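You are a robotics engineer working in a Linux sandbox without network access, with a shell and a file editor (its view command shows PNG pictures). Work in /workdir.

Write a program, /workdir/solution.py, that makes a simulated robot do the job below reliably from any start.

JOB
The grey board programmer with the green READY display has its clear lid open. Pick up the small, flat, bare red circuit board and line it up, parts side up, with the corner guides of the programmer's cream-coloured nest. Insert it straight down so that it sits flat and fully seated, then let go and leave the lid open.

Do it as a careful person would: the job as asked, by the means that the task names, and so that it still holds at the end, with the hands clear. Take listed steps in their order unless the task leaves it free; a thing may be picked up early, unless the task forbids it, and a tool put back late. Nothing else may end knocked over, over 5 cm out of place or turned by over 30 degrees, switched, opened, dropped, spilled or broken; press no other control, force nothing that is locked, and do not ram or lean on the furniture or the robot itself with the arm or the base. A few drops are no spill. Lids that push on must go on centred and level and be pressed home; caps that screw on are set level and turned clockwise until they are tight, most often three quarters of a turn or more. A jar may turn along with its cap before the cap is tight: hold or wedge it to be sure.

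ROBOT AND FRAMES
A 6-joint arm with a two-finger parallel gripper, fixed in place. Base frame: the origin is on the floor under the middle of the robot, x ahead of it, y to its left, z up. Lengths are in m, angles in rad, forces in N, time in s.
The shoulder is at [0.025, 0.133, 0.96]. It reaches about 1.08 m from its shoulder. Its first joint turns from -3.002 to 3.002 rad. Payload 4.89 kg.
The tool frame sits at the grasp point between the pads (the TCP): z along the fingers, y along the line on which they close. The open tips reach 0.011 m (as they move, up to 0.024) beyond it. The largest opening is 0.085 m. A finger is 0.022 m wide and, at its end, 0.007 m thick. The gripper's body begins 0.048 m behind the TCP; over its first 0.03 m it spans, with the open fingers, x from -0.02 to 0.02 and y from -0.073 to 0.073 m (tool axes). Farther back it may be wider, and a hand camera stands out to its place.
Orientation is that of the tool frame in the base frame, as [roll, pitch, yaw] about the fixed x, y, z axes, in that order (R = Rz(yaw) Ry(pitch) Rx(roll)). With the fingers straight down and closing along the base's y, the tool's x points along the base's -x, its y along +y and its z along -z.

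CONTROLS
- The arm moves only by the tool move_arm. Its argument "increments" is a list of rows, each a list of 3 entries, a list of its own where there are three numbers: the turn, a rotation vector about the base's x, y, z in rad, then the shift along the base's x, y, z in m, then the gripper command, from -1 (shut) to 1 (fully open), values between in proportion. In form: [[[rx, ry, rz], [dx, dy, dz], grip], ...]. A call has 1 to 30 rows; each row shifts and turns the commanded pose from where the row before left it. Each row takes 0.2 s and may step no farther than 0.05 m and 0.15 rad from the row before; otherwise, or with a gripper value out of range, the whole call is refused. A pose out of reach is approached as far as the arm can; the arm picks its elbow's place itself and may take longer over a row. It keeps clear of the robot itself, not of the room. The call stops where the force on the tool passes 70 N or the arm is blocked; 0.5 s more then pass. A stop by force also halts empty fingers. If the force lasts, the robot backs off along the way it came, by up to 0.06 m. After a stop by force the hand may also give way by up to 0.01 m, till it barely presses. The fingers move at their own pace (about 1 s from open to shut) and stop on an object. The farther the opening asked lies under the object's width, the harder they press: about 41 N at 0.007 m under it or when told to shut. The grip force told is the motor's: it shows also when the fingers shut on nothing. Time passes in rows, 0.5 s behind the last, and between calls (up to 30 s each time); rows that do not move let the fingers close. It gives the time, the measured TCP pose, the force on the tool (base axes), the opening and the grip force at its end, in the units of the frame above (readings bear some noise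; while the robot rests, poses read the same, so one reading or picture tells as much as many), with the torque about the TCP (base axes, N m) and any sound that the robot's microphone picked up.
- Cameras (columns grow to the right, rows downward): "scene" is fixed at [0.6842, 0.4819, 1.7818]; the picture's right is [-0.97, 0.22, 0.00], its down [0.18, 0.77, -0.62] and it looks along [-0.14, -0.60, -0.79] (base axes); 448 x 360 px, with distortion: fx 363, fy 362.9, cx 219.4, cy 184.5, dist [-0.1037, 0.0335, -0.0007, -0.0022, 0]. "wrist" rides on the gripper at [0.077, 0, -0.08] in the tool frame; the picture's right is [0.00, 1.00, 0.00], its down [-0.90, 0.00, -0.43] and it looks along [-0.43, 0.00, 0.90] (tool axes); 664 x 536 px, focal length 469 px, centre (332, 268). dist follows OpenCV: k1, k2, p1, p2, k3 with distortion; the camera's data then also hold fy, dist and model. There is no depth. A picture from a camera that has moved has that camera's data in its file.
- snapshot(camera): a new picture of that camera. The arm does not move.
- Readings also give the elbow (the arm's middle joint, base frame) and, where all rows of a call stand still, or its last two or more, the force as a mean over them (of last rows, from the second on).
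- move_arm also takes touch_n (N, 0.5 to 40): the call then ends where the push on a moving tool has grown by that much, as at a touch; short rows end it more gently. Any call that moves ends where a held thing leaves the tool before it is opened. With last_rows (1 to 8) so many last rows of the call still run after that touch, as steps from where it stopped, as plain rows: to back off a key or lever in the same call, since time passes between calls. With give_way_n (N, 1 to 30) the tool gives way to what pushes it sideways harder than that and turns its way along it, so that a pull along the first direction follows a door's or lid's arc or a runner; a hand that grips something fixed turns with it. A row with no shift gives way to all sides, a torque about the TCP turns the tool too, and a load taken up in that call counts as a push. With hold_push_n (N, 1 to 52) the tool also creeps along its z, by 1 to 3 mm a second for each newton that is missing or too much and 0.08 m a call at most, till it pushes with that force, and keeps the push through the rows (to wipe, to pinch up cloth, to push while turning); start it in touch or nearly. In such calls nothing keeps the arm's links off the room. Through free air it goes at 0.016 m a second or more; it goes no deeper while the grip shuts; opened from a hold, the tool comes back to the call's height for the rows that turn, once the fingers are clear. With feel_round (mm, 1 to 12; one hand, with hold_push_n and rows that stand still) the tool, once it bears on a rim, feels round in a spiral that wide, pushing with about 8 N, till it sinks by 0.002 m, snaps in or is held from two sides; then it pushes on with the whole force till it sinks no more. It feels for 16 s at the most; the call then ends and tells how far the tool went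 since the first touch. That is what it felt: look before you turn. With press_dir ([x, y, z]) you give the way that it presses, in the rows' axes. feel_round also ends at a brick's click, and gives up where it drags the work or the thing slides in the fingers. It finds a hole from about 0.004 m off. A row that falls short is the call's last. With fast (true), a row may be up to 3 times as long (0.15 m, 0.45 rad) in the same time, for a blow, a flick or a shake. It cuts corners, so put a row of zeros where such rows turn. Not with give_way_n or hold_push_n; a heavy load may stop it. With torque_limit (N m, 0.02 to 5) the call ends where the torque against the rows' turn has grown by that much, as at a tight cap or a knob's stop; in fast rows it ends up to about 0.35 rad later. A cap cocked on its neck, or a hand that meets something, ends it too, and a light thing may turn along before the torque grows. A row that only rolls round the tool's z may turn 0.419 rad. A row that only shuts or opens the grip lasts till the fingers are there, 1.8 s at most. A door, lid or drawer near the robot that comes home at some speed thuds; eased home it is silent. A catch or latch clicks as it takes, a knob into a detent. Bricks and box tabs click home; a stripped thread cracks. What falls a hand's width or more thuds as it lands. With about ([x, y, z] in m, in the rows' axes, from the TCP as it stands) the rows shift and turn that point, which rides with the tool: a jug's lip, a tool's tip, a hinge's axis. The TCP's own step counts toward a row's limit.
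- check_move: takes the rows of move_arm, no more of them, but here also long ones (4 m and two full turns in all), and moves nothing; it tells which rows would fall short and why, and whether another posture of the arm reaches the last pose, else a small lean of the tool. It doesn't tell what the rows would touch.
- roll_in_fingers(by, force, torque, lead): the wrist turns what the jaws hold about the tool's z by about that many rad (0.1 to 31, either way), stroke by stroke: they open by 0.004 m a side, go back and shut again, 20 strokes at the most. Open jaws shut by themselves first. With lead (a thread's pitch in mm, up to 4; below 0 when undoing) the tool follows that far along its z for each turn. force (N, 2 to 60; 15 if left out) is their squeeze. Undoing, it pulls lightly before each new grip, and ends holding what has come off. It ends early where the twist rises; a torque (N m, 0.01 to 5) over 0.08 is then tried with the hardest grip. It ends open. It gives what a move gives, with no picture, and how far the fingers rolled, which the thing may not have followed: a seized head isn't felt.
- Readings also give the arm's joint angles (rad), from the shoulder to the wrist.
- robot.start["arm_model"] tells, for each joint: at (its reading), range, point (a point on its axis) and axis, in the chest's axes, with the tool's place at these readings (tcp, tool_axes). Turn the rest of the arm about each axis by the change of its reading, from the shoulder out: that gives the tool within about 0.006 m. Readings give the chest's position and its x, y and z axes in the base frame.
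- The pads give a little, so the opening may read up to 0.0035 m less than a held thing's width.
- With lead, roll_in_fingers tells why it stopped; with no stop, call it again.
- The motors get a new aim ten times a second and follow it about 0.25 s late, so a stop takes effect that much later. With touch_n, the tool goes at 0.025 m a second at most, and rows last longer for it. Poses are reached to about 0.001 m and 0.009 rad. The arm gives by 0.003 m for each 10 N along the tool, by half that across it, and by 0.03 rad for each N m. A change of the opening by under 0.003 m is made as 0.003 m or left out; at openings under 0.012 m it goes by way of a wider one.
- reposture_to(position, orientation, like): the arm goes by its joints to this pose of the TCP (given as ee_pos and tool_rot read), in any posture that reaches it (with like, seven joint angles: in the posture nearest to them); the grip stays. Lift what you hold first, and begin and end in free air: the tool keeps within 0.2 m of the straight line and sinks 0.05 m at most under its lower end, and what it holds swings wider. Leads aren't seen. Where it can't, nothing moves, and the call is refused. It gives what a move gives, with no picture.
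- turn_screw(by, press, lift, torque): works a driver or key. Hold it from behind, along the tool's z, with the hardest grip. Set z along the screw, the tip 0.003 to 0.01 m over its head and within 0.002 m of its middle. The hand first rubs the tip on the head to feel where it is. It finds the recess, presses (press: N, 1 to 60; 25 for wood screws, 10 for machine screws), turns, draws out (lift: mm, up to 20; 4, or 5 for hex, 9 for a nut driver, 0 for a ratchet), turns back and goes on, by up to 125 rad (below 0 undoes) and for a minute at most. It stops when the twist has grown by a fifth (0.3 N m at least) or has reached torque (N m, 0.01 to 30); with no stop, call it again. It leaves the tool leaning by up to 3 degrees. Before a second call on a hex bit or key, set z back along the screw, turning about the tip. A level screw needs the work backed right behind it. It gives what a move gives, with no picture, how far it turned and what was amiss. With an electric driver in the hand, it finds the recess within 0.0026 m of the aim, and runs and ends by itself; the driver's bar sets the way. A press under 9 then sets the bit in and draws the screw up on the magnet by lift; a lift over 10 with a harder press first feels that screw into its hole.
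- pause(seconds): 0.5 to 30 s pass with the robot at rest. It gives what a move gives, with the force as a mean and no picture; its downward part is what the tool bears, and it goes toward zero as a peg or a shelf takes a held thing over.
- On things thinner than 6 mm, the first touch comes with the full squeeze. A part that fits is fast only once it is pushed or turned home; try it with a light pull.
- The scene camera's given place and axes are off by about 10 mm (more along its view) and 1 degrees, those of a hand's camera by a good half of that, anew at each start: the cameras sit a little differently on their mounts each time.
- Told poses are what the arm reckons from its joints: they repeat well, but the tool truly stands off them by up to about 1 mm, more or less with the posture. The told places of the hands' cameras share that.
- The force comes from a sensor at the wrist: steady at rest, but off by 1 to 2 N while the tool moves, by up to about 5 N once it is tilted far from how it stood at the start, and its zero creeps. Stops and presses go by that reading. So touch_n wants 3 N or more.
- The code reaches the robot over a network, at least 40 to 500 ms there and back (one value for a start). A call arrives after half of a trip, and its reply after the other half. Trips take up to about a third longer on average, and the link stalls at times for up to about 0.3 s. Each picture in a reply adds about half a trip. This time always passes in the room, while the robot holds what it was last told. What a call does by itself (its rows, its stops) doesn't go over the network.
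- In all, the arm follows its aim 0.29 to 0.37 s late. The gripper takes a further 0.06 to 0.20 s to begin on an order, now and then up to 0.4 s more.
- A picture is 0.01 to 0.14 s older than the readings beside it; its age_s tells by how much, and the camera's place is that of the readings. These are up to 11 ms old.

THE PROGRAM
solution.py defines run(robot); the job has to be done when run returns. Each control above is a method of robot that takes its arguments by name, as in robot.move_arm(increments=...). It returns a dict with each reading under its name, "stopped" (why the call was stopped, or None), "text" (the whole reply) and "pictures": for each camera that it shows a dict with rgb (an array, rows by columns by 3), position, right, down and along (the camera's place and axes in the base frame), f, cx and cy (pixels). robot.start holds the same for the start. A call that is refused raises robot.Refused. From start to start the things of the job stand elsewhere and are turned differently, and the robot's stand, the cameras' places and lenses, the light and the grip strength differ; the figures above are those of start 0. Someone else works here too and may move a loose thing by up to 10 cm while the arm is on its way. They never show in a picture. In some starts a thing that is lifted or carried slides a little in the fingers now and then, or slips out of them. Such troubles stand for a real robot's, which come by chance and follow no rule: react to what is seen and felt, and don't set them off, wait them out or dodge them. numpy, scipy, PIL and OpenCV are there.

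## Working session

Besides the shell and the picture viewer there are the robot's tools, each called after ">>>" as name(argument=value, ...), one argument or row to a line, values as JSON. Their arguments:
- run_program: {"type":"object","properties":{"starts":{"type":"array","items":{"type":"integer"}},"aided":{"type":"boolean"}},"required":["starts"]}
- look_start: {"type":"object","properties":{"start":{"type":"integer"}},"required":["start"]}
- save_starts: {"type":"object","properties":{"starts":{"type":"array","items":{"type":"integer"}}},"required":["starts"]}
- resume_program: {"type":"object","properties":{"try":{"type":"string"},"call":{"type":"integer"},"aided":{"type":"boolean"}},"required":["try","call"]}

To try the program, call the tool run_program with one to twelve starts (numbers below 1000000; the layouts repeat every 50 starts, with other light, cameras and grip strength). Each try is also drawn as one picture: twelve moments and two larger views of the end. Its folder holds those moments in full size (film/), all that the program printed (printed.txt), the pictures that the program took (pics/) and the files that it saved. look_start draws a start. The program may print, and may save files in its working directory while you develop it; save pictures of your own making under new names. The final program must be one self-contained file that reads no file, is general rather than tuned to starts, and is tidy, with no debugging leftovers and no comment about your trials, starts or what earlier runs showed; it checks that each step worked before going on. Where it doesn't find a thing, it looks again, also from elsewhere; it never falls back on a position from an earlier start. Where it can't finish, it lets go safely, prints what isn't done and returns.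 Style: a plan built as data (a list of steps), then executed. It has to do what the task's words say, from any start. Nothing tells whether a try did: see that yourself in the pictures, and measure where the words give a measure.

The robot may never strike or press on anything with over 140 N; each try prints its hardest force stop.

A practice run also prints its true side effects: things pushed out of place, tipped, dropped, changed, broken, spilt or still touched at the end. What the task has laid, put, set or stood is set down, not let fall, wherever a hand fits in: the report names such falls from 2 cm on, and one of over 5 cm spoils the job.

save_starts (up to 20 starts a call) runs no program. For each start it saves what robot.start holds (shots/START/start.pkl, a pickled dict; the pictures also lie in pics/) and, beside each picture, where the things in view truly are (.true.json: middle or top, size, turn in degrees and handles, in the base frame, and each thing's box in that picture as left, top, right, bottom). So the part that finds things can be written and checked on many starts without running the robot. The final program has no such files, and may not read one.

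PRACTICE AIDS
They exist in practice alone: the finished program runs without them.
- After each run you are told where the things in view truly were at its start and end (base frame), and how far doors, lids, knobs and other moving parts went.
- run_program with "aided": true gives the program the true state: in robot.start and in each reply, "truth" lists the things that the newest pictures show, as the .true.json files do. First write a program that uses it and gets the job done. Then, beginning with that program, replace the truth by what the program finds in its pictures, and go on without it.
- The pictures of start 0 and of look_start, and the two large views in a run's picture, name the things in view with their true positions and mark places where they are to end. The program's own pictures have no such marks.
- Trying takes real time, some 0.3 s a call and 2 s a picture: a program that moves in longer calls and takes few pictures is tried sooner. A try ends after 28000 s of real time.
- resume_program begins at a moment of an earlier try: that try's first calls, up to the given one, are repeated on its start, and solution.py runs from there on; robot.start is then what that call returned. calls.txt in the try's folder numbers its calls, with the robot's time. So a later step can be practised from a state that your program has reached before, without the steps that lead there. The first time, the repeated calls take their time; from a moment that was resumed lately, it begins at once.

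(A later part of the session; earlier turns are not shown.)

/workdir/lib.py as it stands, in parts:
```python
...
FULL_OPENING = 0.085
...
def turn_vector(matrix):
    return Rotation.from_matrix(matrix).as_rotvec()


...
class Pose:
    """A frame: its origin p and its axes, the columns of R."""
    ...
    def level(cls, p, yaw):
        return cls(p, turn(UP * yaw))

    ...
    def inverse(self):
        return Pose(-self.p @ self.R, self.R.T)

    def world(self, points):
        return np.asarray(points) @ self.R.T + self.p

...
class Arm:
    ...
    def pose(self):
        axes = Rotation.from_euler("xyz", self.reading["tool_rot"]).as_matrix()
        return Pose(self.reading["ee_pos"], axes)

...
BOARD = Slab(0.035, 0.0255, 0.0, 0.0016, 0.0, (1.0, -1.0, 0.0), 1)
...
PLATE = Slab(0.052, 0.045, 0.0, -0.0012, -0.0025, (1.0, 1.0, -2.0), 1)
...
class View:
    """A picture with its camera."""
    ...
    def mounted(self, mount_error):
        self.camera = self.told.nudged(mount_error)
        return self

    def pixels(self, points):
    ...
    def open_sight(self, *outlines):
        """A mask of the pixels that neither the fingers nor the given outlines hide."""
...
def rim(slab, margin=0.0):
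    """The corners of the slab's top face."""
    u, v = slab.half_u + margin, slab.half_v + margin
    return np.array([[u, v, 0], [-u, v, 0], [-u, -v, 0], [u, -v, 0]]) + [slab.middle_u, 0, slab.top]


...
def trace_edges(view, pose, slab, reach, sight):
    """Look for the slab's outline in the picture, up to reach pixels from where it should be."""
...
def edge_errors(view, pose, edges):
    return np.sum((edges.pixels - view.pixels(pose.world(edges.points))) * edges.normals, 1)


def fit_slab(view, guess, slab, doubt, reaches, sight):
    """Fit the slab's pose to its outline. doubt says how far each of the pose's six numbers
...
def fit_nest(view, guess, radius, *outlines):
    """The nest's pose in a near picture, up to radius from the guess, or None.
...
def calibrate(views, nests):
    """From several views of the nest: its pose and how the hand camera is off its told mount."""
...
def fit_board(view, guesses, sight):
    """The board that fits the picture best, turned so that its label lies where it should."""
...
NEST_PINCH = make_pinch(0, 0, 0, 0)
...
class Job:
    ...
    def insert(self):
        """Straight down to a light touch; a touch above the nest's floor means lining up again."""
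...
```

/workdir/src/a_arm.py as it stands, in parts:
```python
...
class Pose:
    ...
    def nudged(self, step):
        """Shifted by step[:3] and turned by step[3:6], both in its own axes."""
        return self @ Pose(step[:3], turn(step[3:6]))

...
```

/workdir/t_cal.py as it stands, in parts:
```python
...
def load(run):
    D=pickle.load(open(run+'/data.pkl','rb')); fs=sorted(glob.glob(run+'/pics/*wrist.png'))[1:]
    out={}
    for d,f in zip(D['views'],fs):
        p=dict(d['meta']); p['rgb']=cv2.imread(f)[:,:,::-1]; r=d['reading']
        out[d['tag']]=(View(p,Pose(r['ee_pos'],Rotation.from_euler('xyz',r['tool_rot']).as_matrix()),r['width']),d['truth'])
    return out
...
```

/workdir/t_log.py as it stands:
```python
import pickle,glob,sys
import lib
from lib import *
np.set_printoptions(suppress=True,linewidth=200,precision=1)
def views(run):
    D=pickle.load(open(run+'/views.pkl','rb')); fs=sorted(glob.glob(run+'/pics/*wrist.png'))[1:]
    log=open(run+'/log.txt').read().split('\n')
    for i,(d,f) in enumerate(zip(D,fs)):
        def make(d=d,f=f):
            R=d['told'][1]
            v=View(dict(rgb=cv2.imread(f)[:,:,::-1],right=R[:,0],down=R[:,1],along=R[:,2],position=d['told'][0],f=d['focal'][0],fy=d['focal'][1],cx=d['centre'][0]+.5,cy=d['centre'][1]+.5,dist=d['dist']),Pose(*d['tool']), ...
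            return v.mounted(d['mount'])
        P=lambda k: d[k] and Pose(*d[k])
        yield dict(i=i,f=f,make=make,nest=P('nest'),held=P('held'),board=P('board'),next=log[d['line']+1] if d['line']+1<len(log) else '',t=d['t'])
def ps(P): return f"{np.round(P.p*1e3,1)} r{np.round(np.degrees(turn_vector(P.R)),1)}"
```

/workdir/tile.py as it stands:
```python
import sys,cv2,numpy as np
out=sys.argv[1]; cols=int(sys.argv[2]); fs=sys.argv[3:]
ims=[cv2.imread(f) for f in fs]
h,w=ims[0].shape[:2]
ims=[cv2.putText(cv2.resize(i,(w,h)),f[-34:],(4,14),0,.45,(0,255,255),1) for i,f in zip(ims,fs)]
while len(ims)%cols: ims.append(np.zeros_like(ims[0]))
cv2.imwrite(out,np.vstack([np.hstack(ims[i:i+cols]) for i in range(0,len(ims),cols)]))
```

View /tmp/z.png

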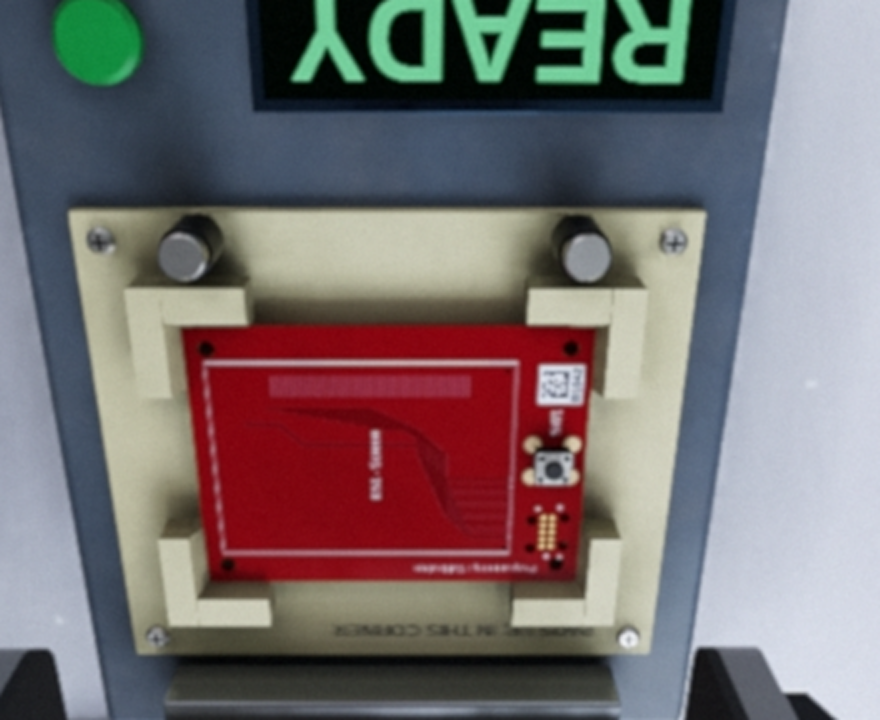

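>>> run_program(
  starts=[30,31,32,33,34,35,36,37,38,39],
)

```text
start 30: the program ran to its end; ended at 131 s after 94 calls; force stops 0; side effects: none; picture: runs/029_start30/film.png
truly, at the start (base frame, m): circuit board middle [1.091, 0.108, 0.906], turned -142.0 degrees; programmer's nest top [0.797, -0.3, 0.942], turned -90.0 degrees
truly, at the end (base frame, m): circuit board middle [0.797, -0.3, 0.945], turned -90.0 degrees; programmer's nest top [0.797, -0.3, 0.942], turned -90.0 degrees
truly, parts that move: programmer lid turns from 0 (shut) to 105 (open) degrees: 105 at the start, 105 to 105 on the way, 105 at the end; hand pump plunger slides from 0 (shut) to 35 (open) mm: -0 at the start, -0 to -0 on the way, -0 at the end; flash button slides from 0 (shut) to 2 (open) mm: -0 at the start, -0 to -0 on the way, -0 at the end; red vent tap turns from 0 (shut) to 90 (open) degrees: 90 at the start, 90 to 90 on the way, 90 at the end; ribbed union nut turns from 0 (shut) to 360 (open) degrees: -0 at the start, -0.7 to -0 on the way, -0.2 at the end; grey union nut turns from 0 (shut) to 360 (open) degrees: 0 at the start, 0 to 0 on the way, 0 at the end; meter power button slides from 0 (shut) to 1 (open) mm: -0 at the start, -0 to -0 on the way, -0 at the end; board test button slides from 0 (shut) to 0 (open) mm: -0 at the start, -0 to -0 on the way, -0 at the end
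check the grip: this grip doesn't fit the nest, so the board is laid down for a new one
The board is seated in the nest and the hand is clear.

start 31: the program ran to its end; ended at 134 s after 110 calls; force stops 0; side effects: none; picture: runs/029_start31/film.png
truly, at the start (base frame, m): circuit board middle [0.981, -0.181, 0.906], turned -146.0 degrees; programmer's nest top [0.697, -0.55, 0.942], turned -90.0 degrees; display lens middle [0.68, -0.33, 0.904], turned -90.0 degrees; flash button middle [0.627, -0.593, 0.943], slid to -0.0 (shut 0.0, open 0.002); board programmer middle [0.685, -0.55, 0.927], turned -90.0 degrees; programmer lid middle [0.77, -0.55, 1.008], turned to 105.0 degrees (shut 0.0, open 105.0)
truly, at the end (base frame, m): circuit board middle [0.697, -0.55, 0.945], turned -90.0 degrees; programmer's nest top [0.697, -0.55, 0.942], turned -90.0 degrees; display lens middle [0.68, -0.33, 0.904], turned -90.0 degrees; flash button middle [0.627, -0.593, 0.943], slid to -0.0 (shut 0.0, open 0.002); board programmer middle [0.685, -0.55, 0.927], turned -90.0 degrees; programmer lid middle [0.77, -0.55, 1.008], turned to 105.0 degrees (shut 0.0, open 105.0)
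truly, parts that move: flash button slides from 0 (shut) to 2 (open) mm: -0 at the start, -0 to -0 on the way, -0 at the end; programmer lid turns from 0 (shut) to 105 (open) degrees: 105 at the start, 105 to 105 on the way, 105 at the end; hand pump plunger slides from 0 (shut) to 35 (open) mm: -0 at the start, -0 to -0 on the way, -0 at the end; red vent tap turns from 0 (shut) to 90 (open) degrees: 90 at the start, 90 to 90 on the way, 90 at the end; ribbed union nut turns from 0 (shut) to 360 (open) degrees: 0 at the start, 0 to 0 on the way, 0 at the end; grey union nut turns from 0 (shut) to 360 (open) degrees: 0 at the start, 0 to 0 on the way, 0 at the end; meter power button slides from 0 (shut) to 1 (open) mm: -0 at the start, -0 to -0 on the way, -0 at the end; board test button slides from 0 (shut) to 0 (open) mm: -0 at the start, -0 to -0 on the way, -0 at the end
pinch the board: the board isn't where it was
check the grip: this grip doesn't fit the nest, so the board is laid down for a new one
The board is seated in the nest and the hand is clear.

start 32: the program ran to its end; ended at 136 s after 93 calls; force stops 0; side effects: none; picture: runs/029_start32/film.png
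truly, at the start (base frame, m): circuit board middle [0.714, 0.1, 0.906], turned 84.0 degrees; programmer's nest top [0.797, -0.25, 0.942], turned -90.0 degrees
truly, at the end (base frame, m): circuit board middle [0.797, -0.25, 0.945], turned -90.0 degrees; programmer's nest top [0.797, -0.25, 0.942], turned -90.0 degrees
truly, parts that move: programmer lid turns from 0 (shut) to 105 (open) degrees: 105 at the start, 105 to 105 on the way, 105 at the end; flash button slides from 0 (shut) to 2 (open) mm: -0 at the start, -0 to -0 on the way, -0 at the end; hand pump plunger slides from 0 (shut) to 35 (open) mm: -0 at the start, -0 to -0 on the way, -0 at the end; red vent tap turns from 0 (shut) to 90 (open) degrees: 90 at the start, 90 to 90 on the way, 90 at the end; ribbed union nut turns from 0 (shut) to 360 (open) degrees: -0 at the start, -0 to -0 on the way, -0 at the end; meter power button slides from 0 (shut) to 1 (open) mm: -0 at the start, -0 to -0 on the way, -0 at the end; board test button slides from 0 (shut) to 0 (open) mm: -0 at the start, -0 to -0 on the way, -0 at the end
check the grip: this grip doesn't fit the nest, so the board is laid down for a new one
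The board is seated in the nest and the hand is clear.

start 33: the program ran to its end; ended at 76 s after 67 calls; force stops 0; side effects: none; picture: runs/029_start33/film.png
truly, at the start (base frame, m): circuit board middle [0.915, -0.017, 0.906], turned -134.0 degrees; programmer's nest top [0.797, -0.25, 0.942], turned -90.0 degrees
truly, at the end (base frame, m): circuit board middle [0.797, -0.25, 0.945], turned -90.0 degrees; programmer's nest top [0.797, -0.25, 0.942], turned -90.0 degrees
truly, parts that move: programmer lid turns from 0 (shut) to 105 (open) degrees: 105 at the start, 105 to 105 on the way, 105 at the end; flash button slides from 0 (shut) to 2 (open) mm: -0 at the start, -0 to -0 on the way, -0 at the end; hand pump plunger slides from 0 (shut) to 35 (open) mm: -0 at the start, -0 to -0 on the way, -0 at the end; red vent tap turns from 0 (shut) to 90 (open) degrees: 90 at the start, 90 to 90 on the way, 90 at the end; ribbed union nut turns from 0 (shut) to 360 (open) degrees: -0 at the start, -0 to -0 on the way, -0 at the end; board test button slides from 0 (shut) to 0 (open) mm: -0 at the start, -0 to -0 on the way, -0 at the end
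The board is seated in the nest and the hand is clear.

start 34: the program ran to its end; ended at 193 s after 125 calls; force stops 0; side effects: none; picture: runs/029_start34/film.png
truly, at the start (base frame, m): circuit board middle [1.042, 0.046, 0.906], turned -93.0 degrees; programmer's nest top [0.797, -0.25, 0.942], turned -90.0 degrees; flash button middle [0.727, -0.293, 0.943], slid to -0.0 (shut 0.0, open 0.002); hand pump plunger middle [0.816, -0.41, 1.022], slid to -0.0 (shut 0.0, open 0.035); red vent tap middle [0.772, -0.492, 0.953], turned to 90.0 degrees (shut 0.0, open 90.0); air proof tester middle [0.78, -0.45, 0.942], turned -90.0 degrees
truly, at the end (base frame, m): circuit board middle [0.797, -0.25, 0.945], turned -90.0 degrees; programmer's nest top [0.797, -0.25, 0.942], turned -90.0 degrees; flash button middle [0.727, -0.293, 0.943], slid to -0.0 (shut 0.0, open 0.002); hand pump plunger middle [0.816, -0.41, 1.022], slid to -0.0 (shut 0.0, open 0.035); red vent tap middle [0.772, -0.492, 0.953], turned to 90.0 degrees (shut 0.0, open 90.0); air proof tester middle [0.78, -0.45, 0.942], turned -90.0 degrees
truly, parts that move: flash button slides from 0 (shut) to 2 (open) mm: -0 at the start, -0 to -0 on the way, -0 at the end; hand pump plunger slides from 0 (shut) to 35 (open) mm: -0 at the start, -0 to -0 on the way, -0 at the end; red vent tap turns from 0 (shut) to 90 (open) degrees: 90 at the start, 90 to 90 on the way, 90 at the end; programmer lid turns from 0 (shut) to 105 (open) degrees: 105 at the start, 105 to 105 on the way, 105 at the end; ribbed union nut turns from 0 (shut) to 360 (open) degrees: -0 at the start, -0 to -0 on the way, -0 at the end; grey union nut turns from 0 (shut) to 360 (open)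 degrees: 0 at the start, 0 to 0 on the way, 0 at the end; board test button slides from 0 (shut) to 0 (open) mm: -0 at the start, -0 to -0 on the way, -0 at the end
pinch the board: the board isn't where it was
check the grip: this grip doesn't fit the nest, so the board is laid down for a new one
empty the hand: stopped in row 2: the held thing left the tool
check the grip: this grip doesn't fit the nest, so the board is laid down for a new one
empty the hand: stopped in row 15: the held thing left the tool
The board is seated in the nest and the hand is clear.

start 35: the program ran to its end; ended at 241 s after 177 calls; force stops 0; side effects: none; picture: runs/029_start35/film.png
truly, at the start (base frame, m): circuit board middle [0.96, -0.007, 0.906], turned 86.0 degrees; programmer's nest top [0.747, -0.25, 0.942], turned -90.0 degrees; flash button middle [0.677, -0.293, 0.943], slid to -0.0 (shut 0.0, open 0.002)
truly, at the end (base frame, m): circuit board middle [0.747, -0.25, 0.945], turned -90.0 degrees; programmer's nest top [0.747, -0.25, 0.942], turned -90.0 degrees; flash button middle [0.677, -0.293, 0.943], slid to -0.0 (shut 0.0, open 0.002)
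truly, parts that move: flash button slides from 0 (shut) to 2 (open) mm: -0 at the start, -0 to -0 on the way, -0 at the end; programmer lid turns from 0 (shut) to 105 (open) degrees: 105 at the start, 105 to 105 on the way, 105 at the end; hand pump plunger slides from 0 (shut) to 35 (open) mm: -0 at the start, -0 to -0 on the way, -0 at the end; red vent tap turns from 0 (shut) to 90 (open) degrees: 90 at the start, 90 to 90 on the way, 90 at the end; ribbed union nut turns from 0 (shut) to 360 (open) degrees: 0 at the start, 0 to 0 on the way, 0 at the end; board test button slides from 0 (shut) to 0 (open) mm: -0 at the start, -0 to -0 on the way, -0 at the end; grey union nut turns from 0 (shut) to 360 (open) degrees: -0 at the start, -0 to -0 on the way, -0 at the end
check the grip: this grip doesn't fit the nest, so the board is laid down for a new one
carry the board to the programmer: the nest isn't where it was
empty the hand: stopped in row 5: the held thing left the tool
pinch the board: the board isn't where it was
check the grip: this grip doesn't fit the nest, so the board is laid down for a new one
The board is seated in the nest and the hand is clear.

start 36: the program ran to its end; ended at 77 s after 68 calls; force stops 0; side effects: none; picture: runs/029_start36/film.png
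truly, at the start (base frame, m): circuit board middle [0.818, 0.064, 0.906], turned -145.0 degrees; programmer's nest top [0.847, -0.25, 0.942], turned -90.0 degrees
truly, at the end (base frame, m): circuit board middle [0.847, -0.25, 0.945], turned -90.0 degrees; programmer's nest top [0.847, -0.25, 0.942], turned -90.0 degrees
truly, parts that move: programmer lid turns from 0 (shut) to 105 (open) degrees: 105 at the start, 105 to 105 on the way, 105 at the end; flash button slides from 0 (shut) to 2 (open) mm: -0 at the start, -0 to -0 on the way, -0 at the end; hand pump plunger slides from 0 (shut) to 35 (open) mm: -0 at the start, -0 to -0 on the way, -0 at the end; red vent tap turns from 0 (shut) to 90 (open) degrees: 90 at the start, 90 to 90 on the way, 90 at the end; ribbed union nut turns from 0 (shut) to 360 (open) degrees: -0 at the start, -0 to -0 on the way, -0 at the end; board test button slides from 0 (shut) to 0 (open) mm: -0 at the start, -0 to -0 on the way, -0 at the end; grey union nut turns from 0 (shut) to 360 (open) degrees: 0 at the start, 0 to 0 on the way, 0 at the end
The board is seated in the nest and the hand is clear.

start 37: the program ran to its end; ended at 84 s after 67 calls; force stops 0; side effects: none; picture: runs/029_start37/film.png
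truly, at the start (base frame, m): circuit board middle [0.911, -0.07, 0.906], turned -47.0 degrees; programmer's nest top [0.797, -0.3, 0.942], turned -90.0 degrees
truly, at the end (base frame, m): circuit board middle [0.797, -0.3, 0.945], turned -90.0 degrees; programmer's nest top [0.797, -0.3, 0.942], turned -90.0 degrees
truly, parts that move: programmer lid turns from 0 (shut) to 105 (open) degrees: 105 at the start, 105 to 105 on the way, 105 at the end; flash button slides from 0 (shut) to 2 (open) mm: -0 at the start, -0 to -0 on the way, -0 at the end; hand pump plunger slides from 0 (shut) to 35 (open) mm: -0 at the start, -0 to -0 on the way, -0 at the end; red vent tap turns from 0 (shut) to 90 (open) degrees: 90 at the start, 90 to 90 on the way, 90 at the end; ribbed union nut turns from 0 (shut) to 360 (open) degrees: -0 at the start, -0 to -0 on the way, -0 at the end; board test button slides from 0 (shut) to 0 (open) mm: -0 at the start, -0 to -0 on the way, -0 at the end
The board is seated in the nest and the hand is clear.

start 38: the program ran to its end; ended at 120 s after 92 calls; force stops 0; side effects: none; picture: runs/029_start38/film.png
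truly, at the start (base frame, m): circuit board middle [1.021, 0.152, 0.906], turned 95.0 degrees; programmer's nest top [0.747, -0.25, 0.942], turned -90.0 degrees; probe lead plug middle [0.77, 0.221, 0.905], turned 76.0 degrees; display lens middle [0.73, -0.03, 0.904], turned -90.0 degrees
truly, at the end (base frame, m): circuit board middle [0.747, -0.25, 0.945], turned -90.0 degrees; programmer's nest top [0.747, -0.25, 0.942], turned -90.0 degrees; probe lead plug middle [0.77, 0.221, 0.905], turned 76.0 degrees; display lens middle [0.73, -0.03, 0.904], turned -90.0 degrees
truly, parts that move: programmer lid turns from 0 (shut) to 105 (open) degrees: 105 at the start, 105 to 105 on the way, 105 at the end; hand pump plunger slides from 0 (shut) to 35 (open) mm: -0 at the start, -0 to -0 on the way, -0 at the end; red vent tap turns from 0 (shut) to 90 (open) degrees: 90 at the start, 90 to 90 on the way, 90 at the end; flash button slides from 0 (shut) to 2 (open) mm: -0 at the start, -0 to -0 on the way, -0 at the end; ribbed union nut turns from 0 (shut) to 360 (open) degrees: -0 at the start, -0 to -0 on the way, -0 at the end; grey union nut turns from 0 (shut) to 360 (open) degrees: 0 at the start, 0 to 0 on the way, 0 at the end; meter power button slides from 0 (shut) to 1 (open) mm: -0 at the start, -0 to -0 on the way, -0 at the end; board test button slides from 0 (shut) to 0 (open) mm: -0 at the start, -0 to -0 on the way, -0 at the end
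check the grip: this grip doesn't fit the nest, so the board is laid down for a new one
The board is seated in the nest and the hand is clear.

start 39: the program ran to its end; ended at 138 s after 98 calls; force stops 0; side effects: none; picture: runs/029_start39/film.png
truly, at the start (base frame, m): circuit board middle [0.811, -0.055, 0.906], turned 42.0 degrees; programmer's nest top [0.747, -0.25, 0.942], turned -90.0 degrees; display lens middle [0.73, -0.03, 0.904], turned -90.0 degrees; flash button middle [0.677, -0.293, 0.943], slid to -0.0 (shut 0.0, open 0.002)
truly, at the end (base frame, m): circuit board middle [0.747, -0.25, 0.945], turned -90.0 degrees; programmer's nest top [0.747, -0.25, 0.942], turned -90.0 degrees; display lens middle [0.73, -0.03, 0.904], turned -90.0 degrees; flash button middle [0.677, -0.293, 0.943], slid to -0.0 (shut 0.0, open 0.002)
truly, parts that move: flash button slides from 0 (shut) to 2 (open) mm: -0 at the start, -0 to -0 on the way, -0 at the end; programmer lid turns from 0 (shut) to 105 (open) degrees: 105 at the start, 105 to 105 on the way, 105 at the end; hand pump plunger slides from 0 (shut) to 35 (open) mm: -0 at the start, -0 to -0 on the way, -0 at the end; red vent tap turns from 0 (shut) to 90 (open) degrees: 90 at the start, 90 to 90 on the way, 90 at the end; board test button slides from 0 (shut) to 0 (open) mm: -0 at the start, -0 to -0 on the way, -0 at the end; ribbed union nut turns from 0 (shut) to 360 (open) degrees: -0 at the start, -0 to -0 on the way, -0 at the end
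pinch the board: the board isn't where it was
carry the board to the programmer: stopped in row 10: the held thing left the tool
The board is seated in the nest and the hand is clear.
```

View /workdir/runs/029_start30/film.png

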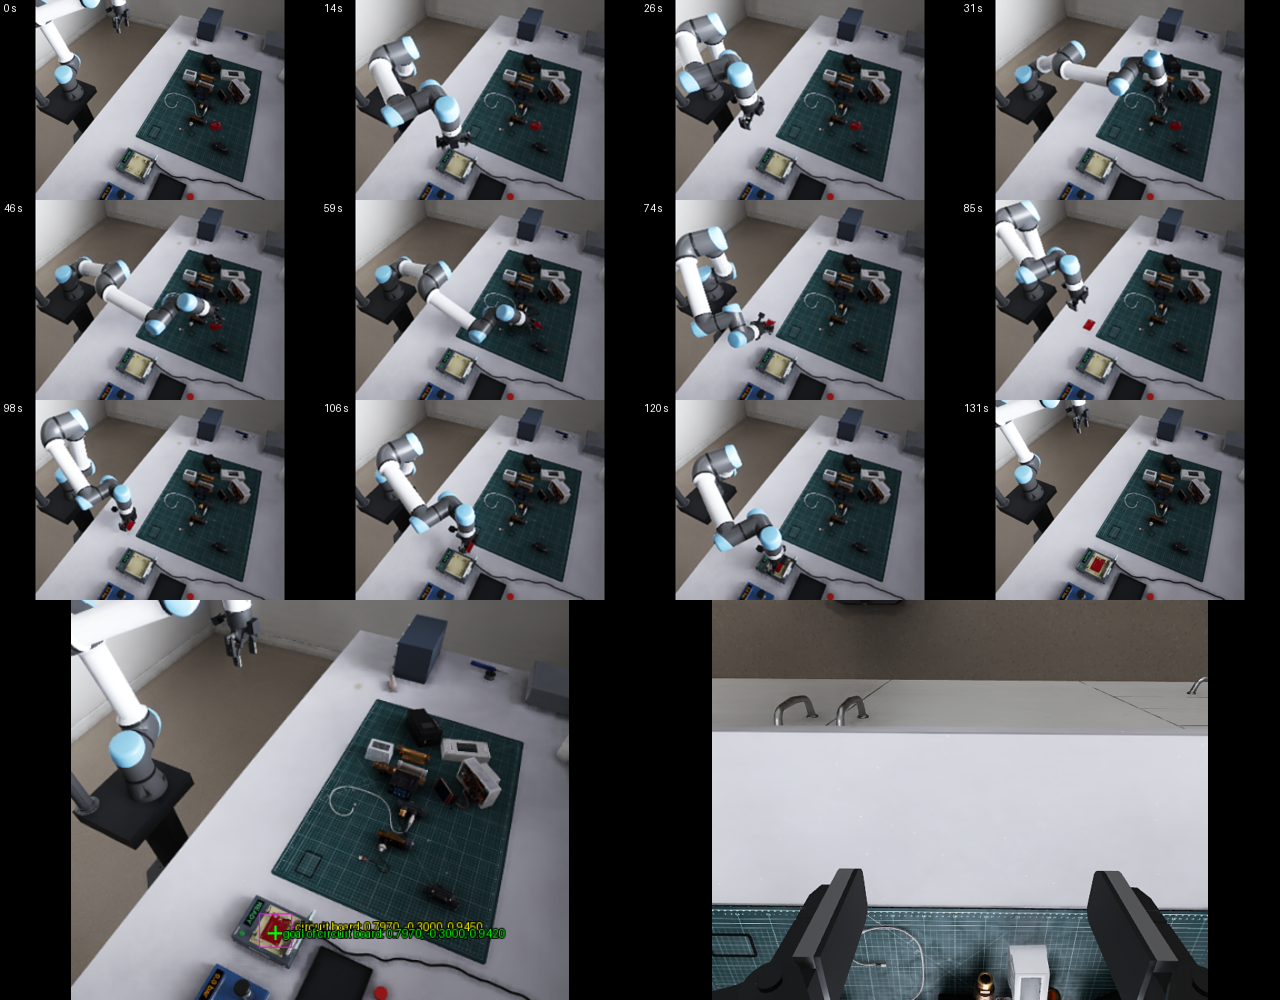

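View /workdir/runs/029_start35/film.png

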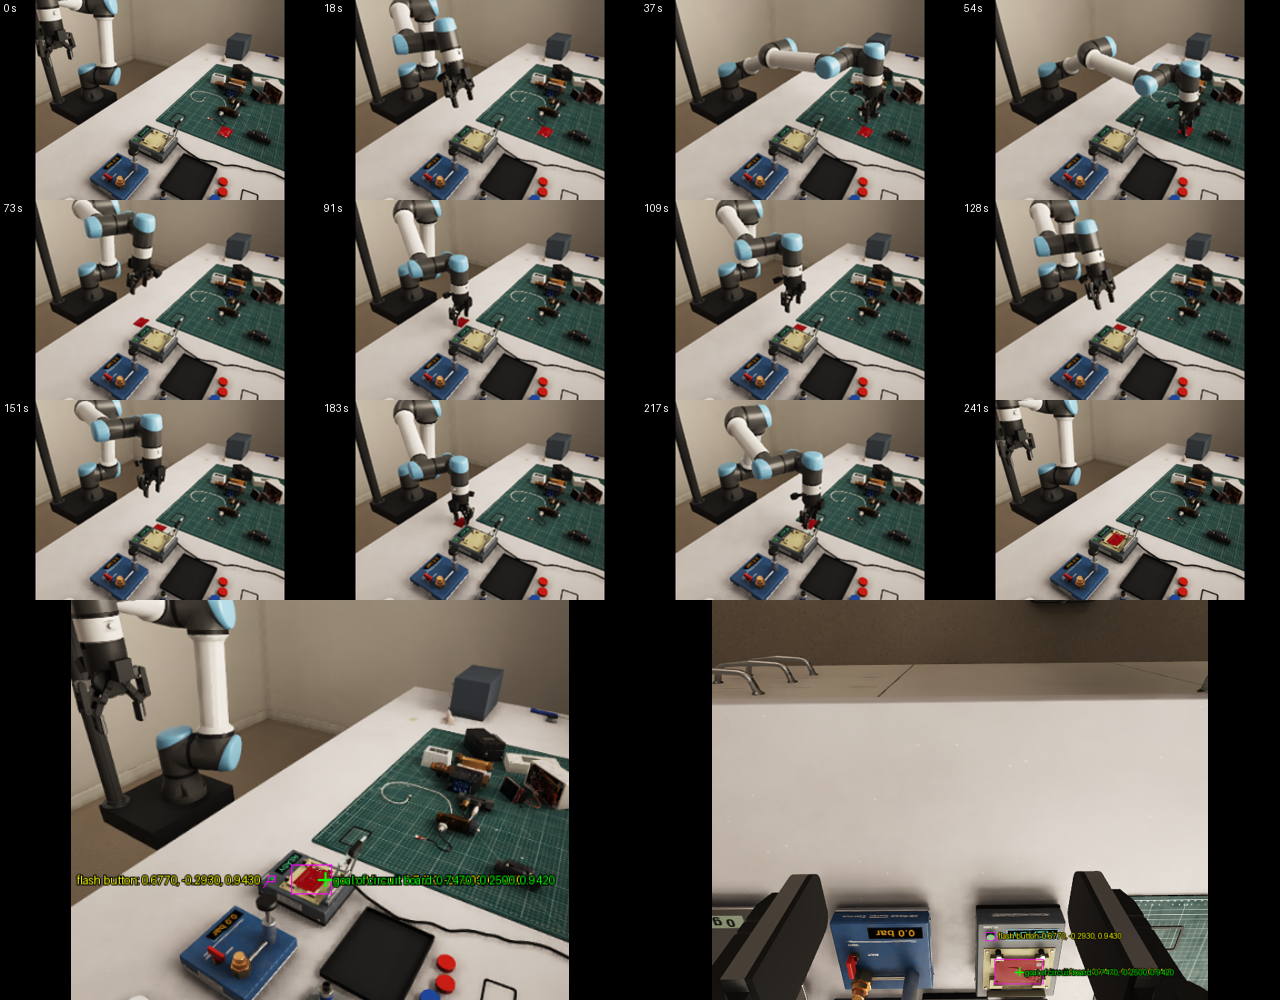

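```bash
cd /workdir && ls runs/029_start35/pics/*wrist.png | xargs -n1 basename | tr '\n' ' '; echo; grep snapshot runs/029_start35/calls.txt | tr '\n' ';'; echo; ls runs/029_start30/pics/*.png | xargs -n1 basename | tr '\n' ' '
```

```text
000_wrist.png 003_wrist.png 007_wrist.png 010_wrist.png 014_wrist.png 019_wrist.png 025_wrist.png 029_wrist.png 033_wrist.png 037_wrist.png 042_wrist.png 046_wrist.png 052_wrist.png 069_wrist.png 075_wrist.png 078_wrist.png 085_wrist.png 090_wrist.png 099_wrist.png 102_wrist.png 106_wrist.png 110_wrist.png 114_wrist.png 120_wrist.png 125_wrist.png 128_wrist.png 133_wrist.png 140_wrist.png 145_wrist.png 149_wrist.png 155_wrist.png 168_wrist.png 174_wrist.png 177_wrist.png 183_wrist.png 188_wrist.png 192_wrist.png 194_wrist.png 198_wrist.png 205_wrist.png 
3 5.1 s snapshot;6 7.1 s snapshot;9 10.1 s snapshot;12 14.4 s snapshot;16 19.2 s snapshot;21 24.4 s snapshot;25 28.3 s snapshot;28 31.6 s snapshot;32 34.9 s snapshot;36 38.6 s snapshot;39 43.4 s snapshot;44 53.2 s snapshot;56 79.9 s snapshot;61 85.0 s snapshot;64 89.7 s snapshot;69 98.1 s snapshot;73 102.6 s snapshot;81 111.9 s snapshot;84 114.1 s snapshot;87 117.1 s snapshot;90 121.5 s snapshot;94 126.4 s snapshot;99 131.4 s snapshot;103 135.5 s snapshot;106 137.5 s snapshot;110 143.9 s snapshot;116 152.7 s snapshot;121 159.4 s snapshot;124 164.2 s snapshot;129 172.7 s snapshot;141 192.7 s snapshot;146 198.6 s snapshot;149 203.3 s snapshot;154 212.4 s snapshot;158 216.8 s snapshot;162 221.6 s snapshot;164 223.1 s snapshot;167 228.5 s snapshot;174 236.3 s snapshot;
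000_scene.png 000_wrist.png 004_wrist.png 007_wrist.png 010_wrist.png 014_wrist.png 018_wrist.png 024_wrist.png 029_wrist.png 032_wrist.png 037_wrist.png 043_wrist.png 047_wrist.png 053_wrist.png 069_wrist.png 074_wrist.png 078_wrist.png 084_wrist.png 089_wrist.png 093_wrist.png 095_wrist.png 098_wrist.png 101_wrist.png 109_wrist.png 
```

```bash
cd /workdir && python tile.py /tmp/t.png 2 runs/029_start35/pics/{085,090,188,133}_wrist.png
```

```text
(no output)
```

View /tmp/t.png

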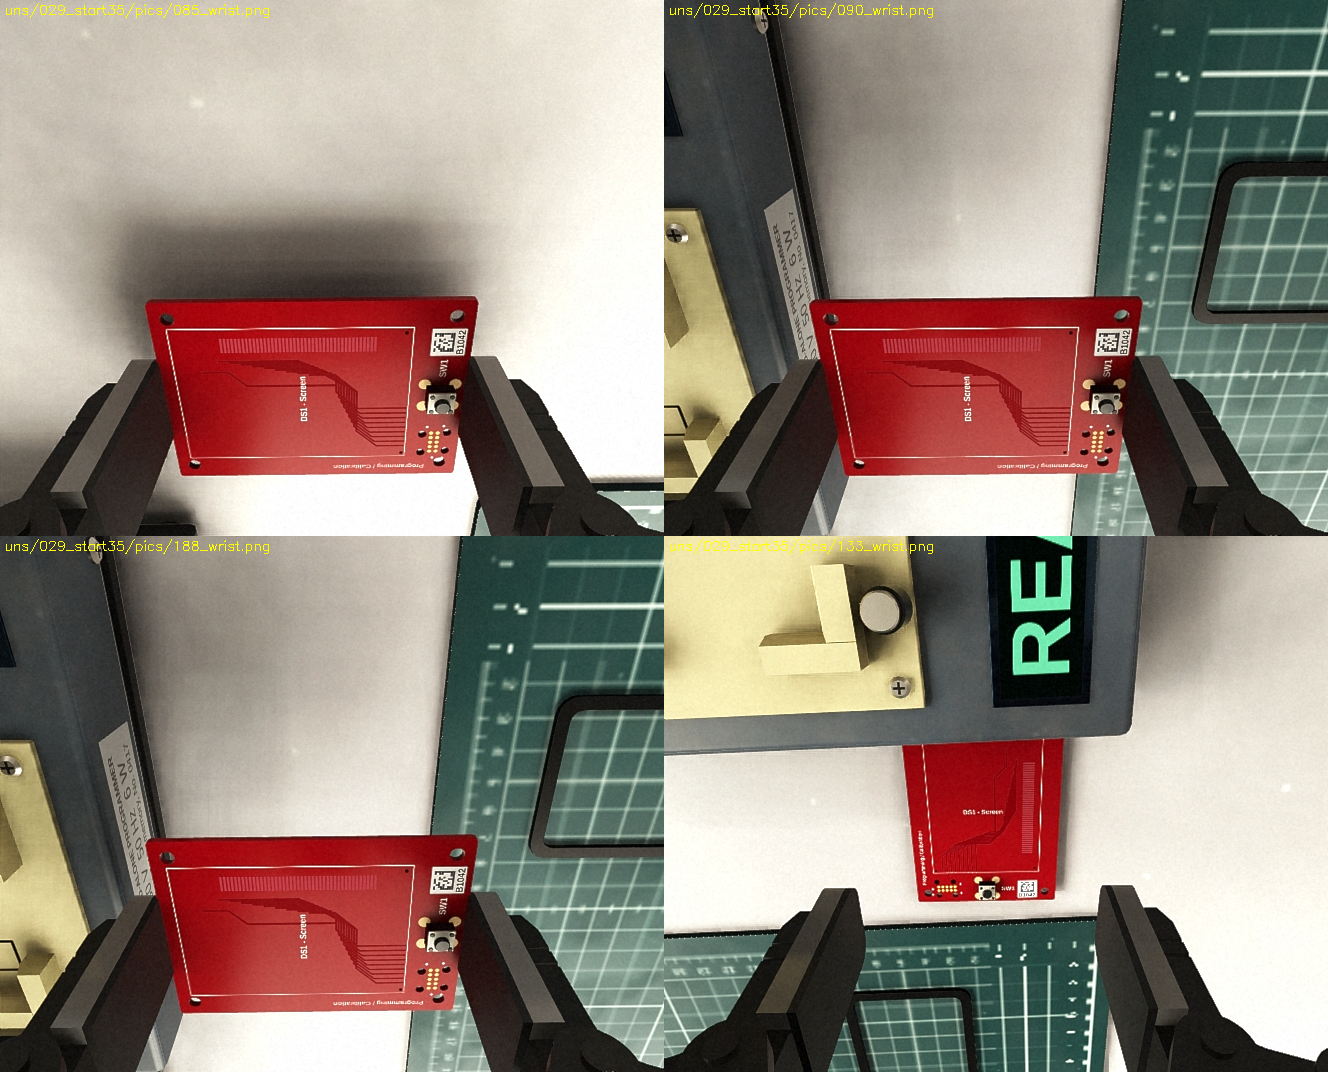

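```bash
cd /workdir && cp solution.py final_v1.py && cat runs/029_start35/pics/090_wrist.json | head -c 700; echo; cat t_plan.py | head -40
```

```text
{"position": [0.6684, -0.1391, 1.043], "right": [-0.003, 1.0, -0.0019], "down": [0.9022, 0.0035, 0.4314], "along": [0.4314, -0.0004, -0.9022], "f": 469.3, "cx": 332.0, "cy": 268.0, "age_s": 0.125}
import sys,json,pickle,time
from t_log import *
def job_at(run,layout,i):
    S=pickle.load(open(f'/workdir/shots/{layout}/start.pkl','rb'))
    class R:
        start=S
        def check_move(**k): return dict(text='ok')
    j=Job(R); V=list(views(run)); d=V[i]; v=d['make']()
    j.nest,j.held,j.board=d['nest'],d['held'],d['board']; j.arm.aim=v.tool; j.front_view=V[6]['make']().mounted(v.camera and pickle.load(open(run+'/views.pkl','rb'))[i]['mount'])
    return j,V
if __name__=='__main__':
    j,V=job_at('runs/019_start27',27,-1)
    j.pinch=make_pinch(1,0,0.56,0); a=j.arm
    print(ps(a.aim), yaw_and_lean(a.aim), a.unwound_yaw(a.aim), a.first_joint(a.aim.p))
    for h in (0,0.02,0.037,0.06): print(h,[a.wrist_at(a.aim.shifted(UP*h),s) is not None for s in (1,.1,-5)], j.possible(a.aim.shifted(UP*h)))
    for p in a.line(a.aim.shifted(UP*0.037),a.home_pose,0.03)[:12]: print(ps(p),[a.wrist_at(p,s) is not None for s in (1,.1,-5)])
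```

```bash
cd /workdir && cat > t_replay.py <<'EOF'
import sys,json,pickle,glob,os
import numpy as np, cv2
from lib import *
np.set_printoptions(suppress=True,precision=2,linewidth=200)
def ps(P): return f"{np.round(P.p*1e3,1)} r{np.round(np.degrees(turn_vector(P.R)),1)}"
S=pickle.load(open('/workdir/shots/0/start.pkl','rb'))
class R: start=S
EYE=Job(R).eye
def pic(f):
    d=json.load(open(f[:-4]+'.json')); d['rgb']=cv2.imread(f)[...,::-1].copy(); return d
def view(f,opening=FULL_OPENING,mount=np.zeros(6)):
    p=pic(f); return View(p,View(p).told@EYE.inverse(),opening).mounted(mount)
def survey(run,true):
    fs=sorted(glob.glob(run+'/pics/*_wrist.png'))[1:8]
    n=fit_nest(view(fs[0]),true,0.07); vs=[];ns=[]
    for f in fs[1:]:
        v=view(f); m=fit_nest(v,n,0.03)
        if m: vs.append(v); ns.append(m)
    return calibrate(vs,ns)[:2]
if __name__=='__main__':
    run='runs/029_start35'
    nest,mount=survey(run,Pose.level([0.747,-0.25,0.942],-np.pi/2)); print(ps(nest),mount*1e3)
    for n in ('090','188'):
        v=view(f'{run}/pics/{n}_wrist.png',0.0696,mount)
        b=fit_board(v,[v.tool@NEST_PINCH.tool.inverse()],np.ones(v.rgb.shape[:2],np.uint8))
        sight=v.open_sight(b.pose.world(rim(BOARD,0.002)))
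        for reaches in ((24,12,6,3,2),(12,6,3,2),(6,3,2)):
            p,share,c=fit_slab(v,nest,PLATE,[0.003]*3+[0.003,0.003,0.02],reaches,sight)
            print(n,reaches,ps(nest.inverse()@p),round(share,2),c)
        im=v.rgb[...,::-1].astype(np.uint8).copy(); im[sight==0]//=2
        e=trace_edges(v,nest,PLATE,12,sight)
        for q in v.pixels(nest.world(e.points)): cv2.circle(im,tuple(int(x) for x in q),2,(255,0,0),-1)
        for q in e.pixels: cv2.circle(im,tuple(int(x) for x in q),2,(0,0,255),-1)
        cv2.imwrite(f'/tmp/o{n}.png',im)
EOF
python t_replay.py && python tile.py /tmp/t.png 2 /tmp/o090.png /tmp/o188.png
```

```text
[ 747.6 -250.4  941.1] r[  0.    0.  -89.9] [  4.33  -1.92   8.15 -11.05   0.47   9.27]
090 (24, 12, 6, 3, 2) [-0.2 -0.  -0.1] r[-0.  -0.   1.8] 0.46 [0 6 0 0]
090 (12, 6, 3, 2) [-0.2  0.4  0. ] r[-0. -0.  0.] 1.0 [ 0 13  1  0]
090 (6, 3, 2) [-0.2  0.4  0. ] r[-0. -0.  0.] 1.0 [ 0 13  1  0]
188 (24, 12, 6, 3, 2) [-0.3  0.4 -0.1] r[-0.  -0.  -0.1] 1.0 [ 0 13  1  0]
188 (12, 6, 3, 2) [-0.3 -0.  -0.2] r[-0.  -0.   1.8] 0.57 [0 8 0 0]
188 (6, 3, 2) [-0.3  0.4 -0.1] r[-0.  -0.  -0.1] 1.0 [ 0 13  1  0]
```

View /tmp/t.png

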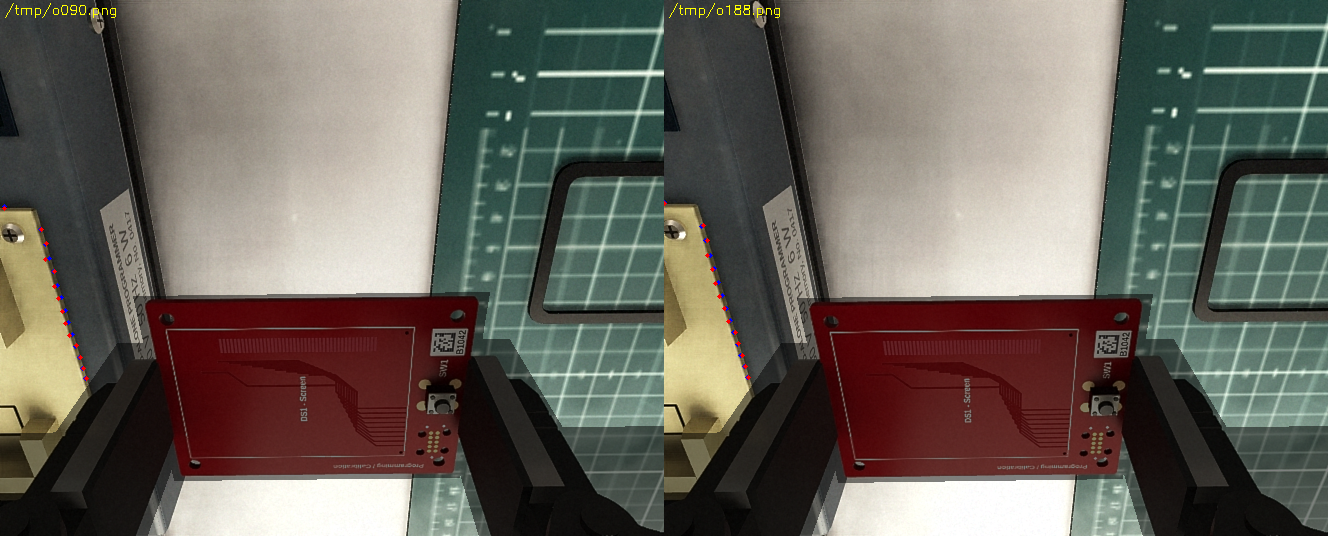

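```bash
cd /workdir && cat > /tmp/d.py <<'EOF'
import sys; sys.path.insert(0,'/workdir')
from t_replay import *
run='runs/029_start35'
nest,mount=survey(run,Pose.level([0.747,-0.25,0.942],-np.pi/2))
v=view(f'{run}/pics/090_wrist.png',0.0696,mount)
b=fit_board(v,[v.tool@NEST_PINCH.tool.inverse()],np.ones(v.rgb.shape[:2],np.uint8))
sight=v.open_sight(b.pose.world(rim(BOARD,0.002)))
doubt=np.array([0.003]*3+[0.003,0.003,0.02]); step=np.zeros(6)
for reach in (24,12,6,3,2):
    e=trace_edges(v,nest.nudged(step*doubt),PLATE,reach,sight)
    print(reach,'before',edge_errors(v,nest.nudged(step*doubt),e),e.sides[-2:])
    r=least_squares(lambda x: np.r_[edge_errors(v, nest.nudged(x * doubt), e), 0.5 * x], step, loss="cauchy", f_scale=max(0.5, reach / 6), max_nfev=25)
    step=r.x
    print('   after',edge_errors(v,nest.nudged(step*doubt),e),step,r.nfev,r.status,round(r.cost,2))
EOF
python /tmp/d.py
```

```text
24 before [ 0.82  0.7   0.75  0.83 -3.4  -3.42 -3.32 -3.4  -3.68  0.61 -4.06  1.    0.8  -1.52] [1 2]
   after [ 1.27  1.26  1.42  1.62 -2.49 -2.4  -2.17 -2.13 -2.28  2.15 -2.38  2.82  2.77 -0.  ] [ 0.01  0.22  0.05 -0.04  0.    0.39] 5 2 25.9
12 before [ 1.29  1.28  1.4   1.54  1.77  1.68 -2.17 -2.1  -2.21 -2.05 -2.27  2.82  2.74  0.09] [1 2]
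   after [-0.41 -0.11  0.33  0.8   1.38  1.64 -1.85 -1.41 -1.14 -0.59 -0.4   5.11  5.46 -0.01] [-0.18  0.57  0.11 -0.17  0.    1.69] 13 2 13.78
6 before [-0.43 -0.11  0.35  0.82 -2.75  1.61 -1.83 -1.44 -1.19  3.64 -0.52  5.14  5.57] [1 1]
   after [-0.23  0.12  0.6   1.1  -2.43  1.96 -1.45 -1.02 -0.72  4.14  0.01  5.72  6.19] [-0.04 -0.   -0.03 -0.1  -0.    1.81] 6 2 8.82
3 before [ 0.09  0.47  0.86  1.52  1.99 -1.57 -1.12 -0.69 -0.37 -0.05  0.81  1.82  2.83] [1 1]
   after [-0.23  0.1   0.44  1.06  1.49 -2.12 -1.72 -1.34 -1.07 -0.8   0.01  0.96  1.92] [-0.06 -0.   -0.04 -0.05 -0.    1.66] 15 2 2.63
2 before [-0.26  0.15  0.38  1.03  1.4  -2.09 -1.83 -1.37 -1.04 -0.9   0.07  0.84  1.78] [1 1]
   after [-0.28  0.11  0.32  0.95  1.3  -2.21 -1.98 -1.54 -1.24 -1.13 -0.17  0.56  1.48] [-0.06 -0.   -0.04 -0.05 -0.    1.58] 14 2 2.58
```

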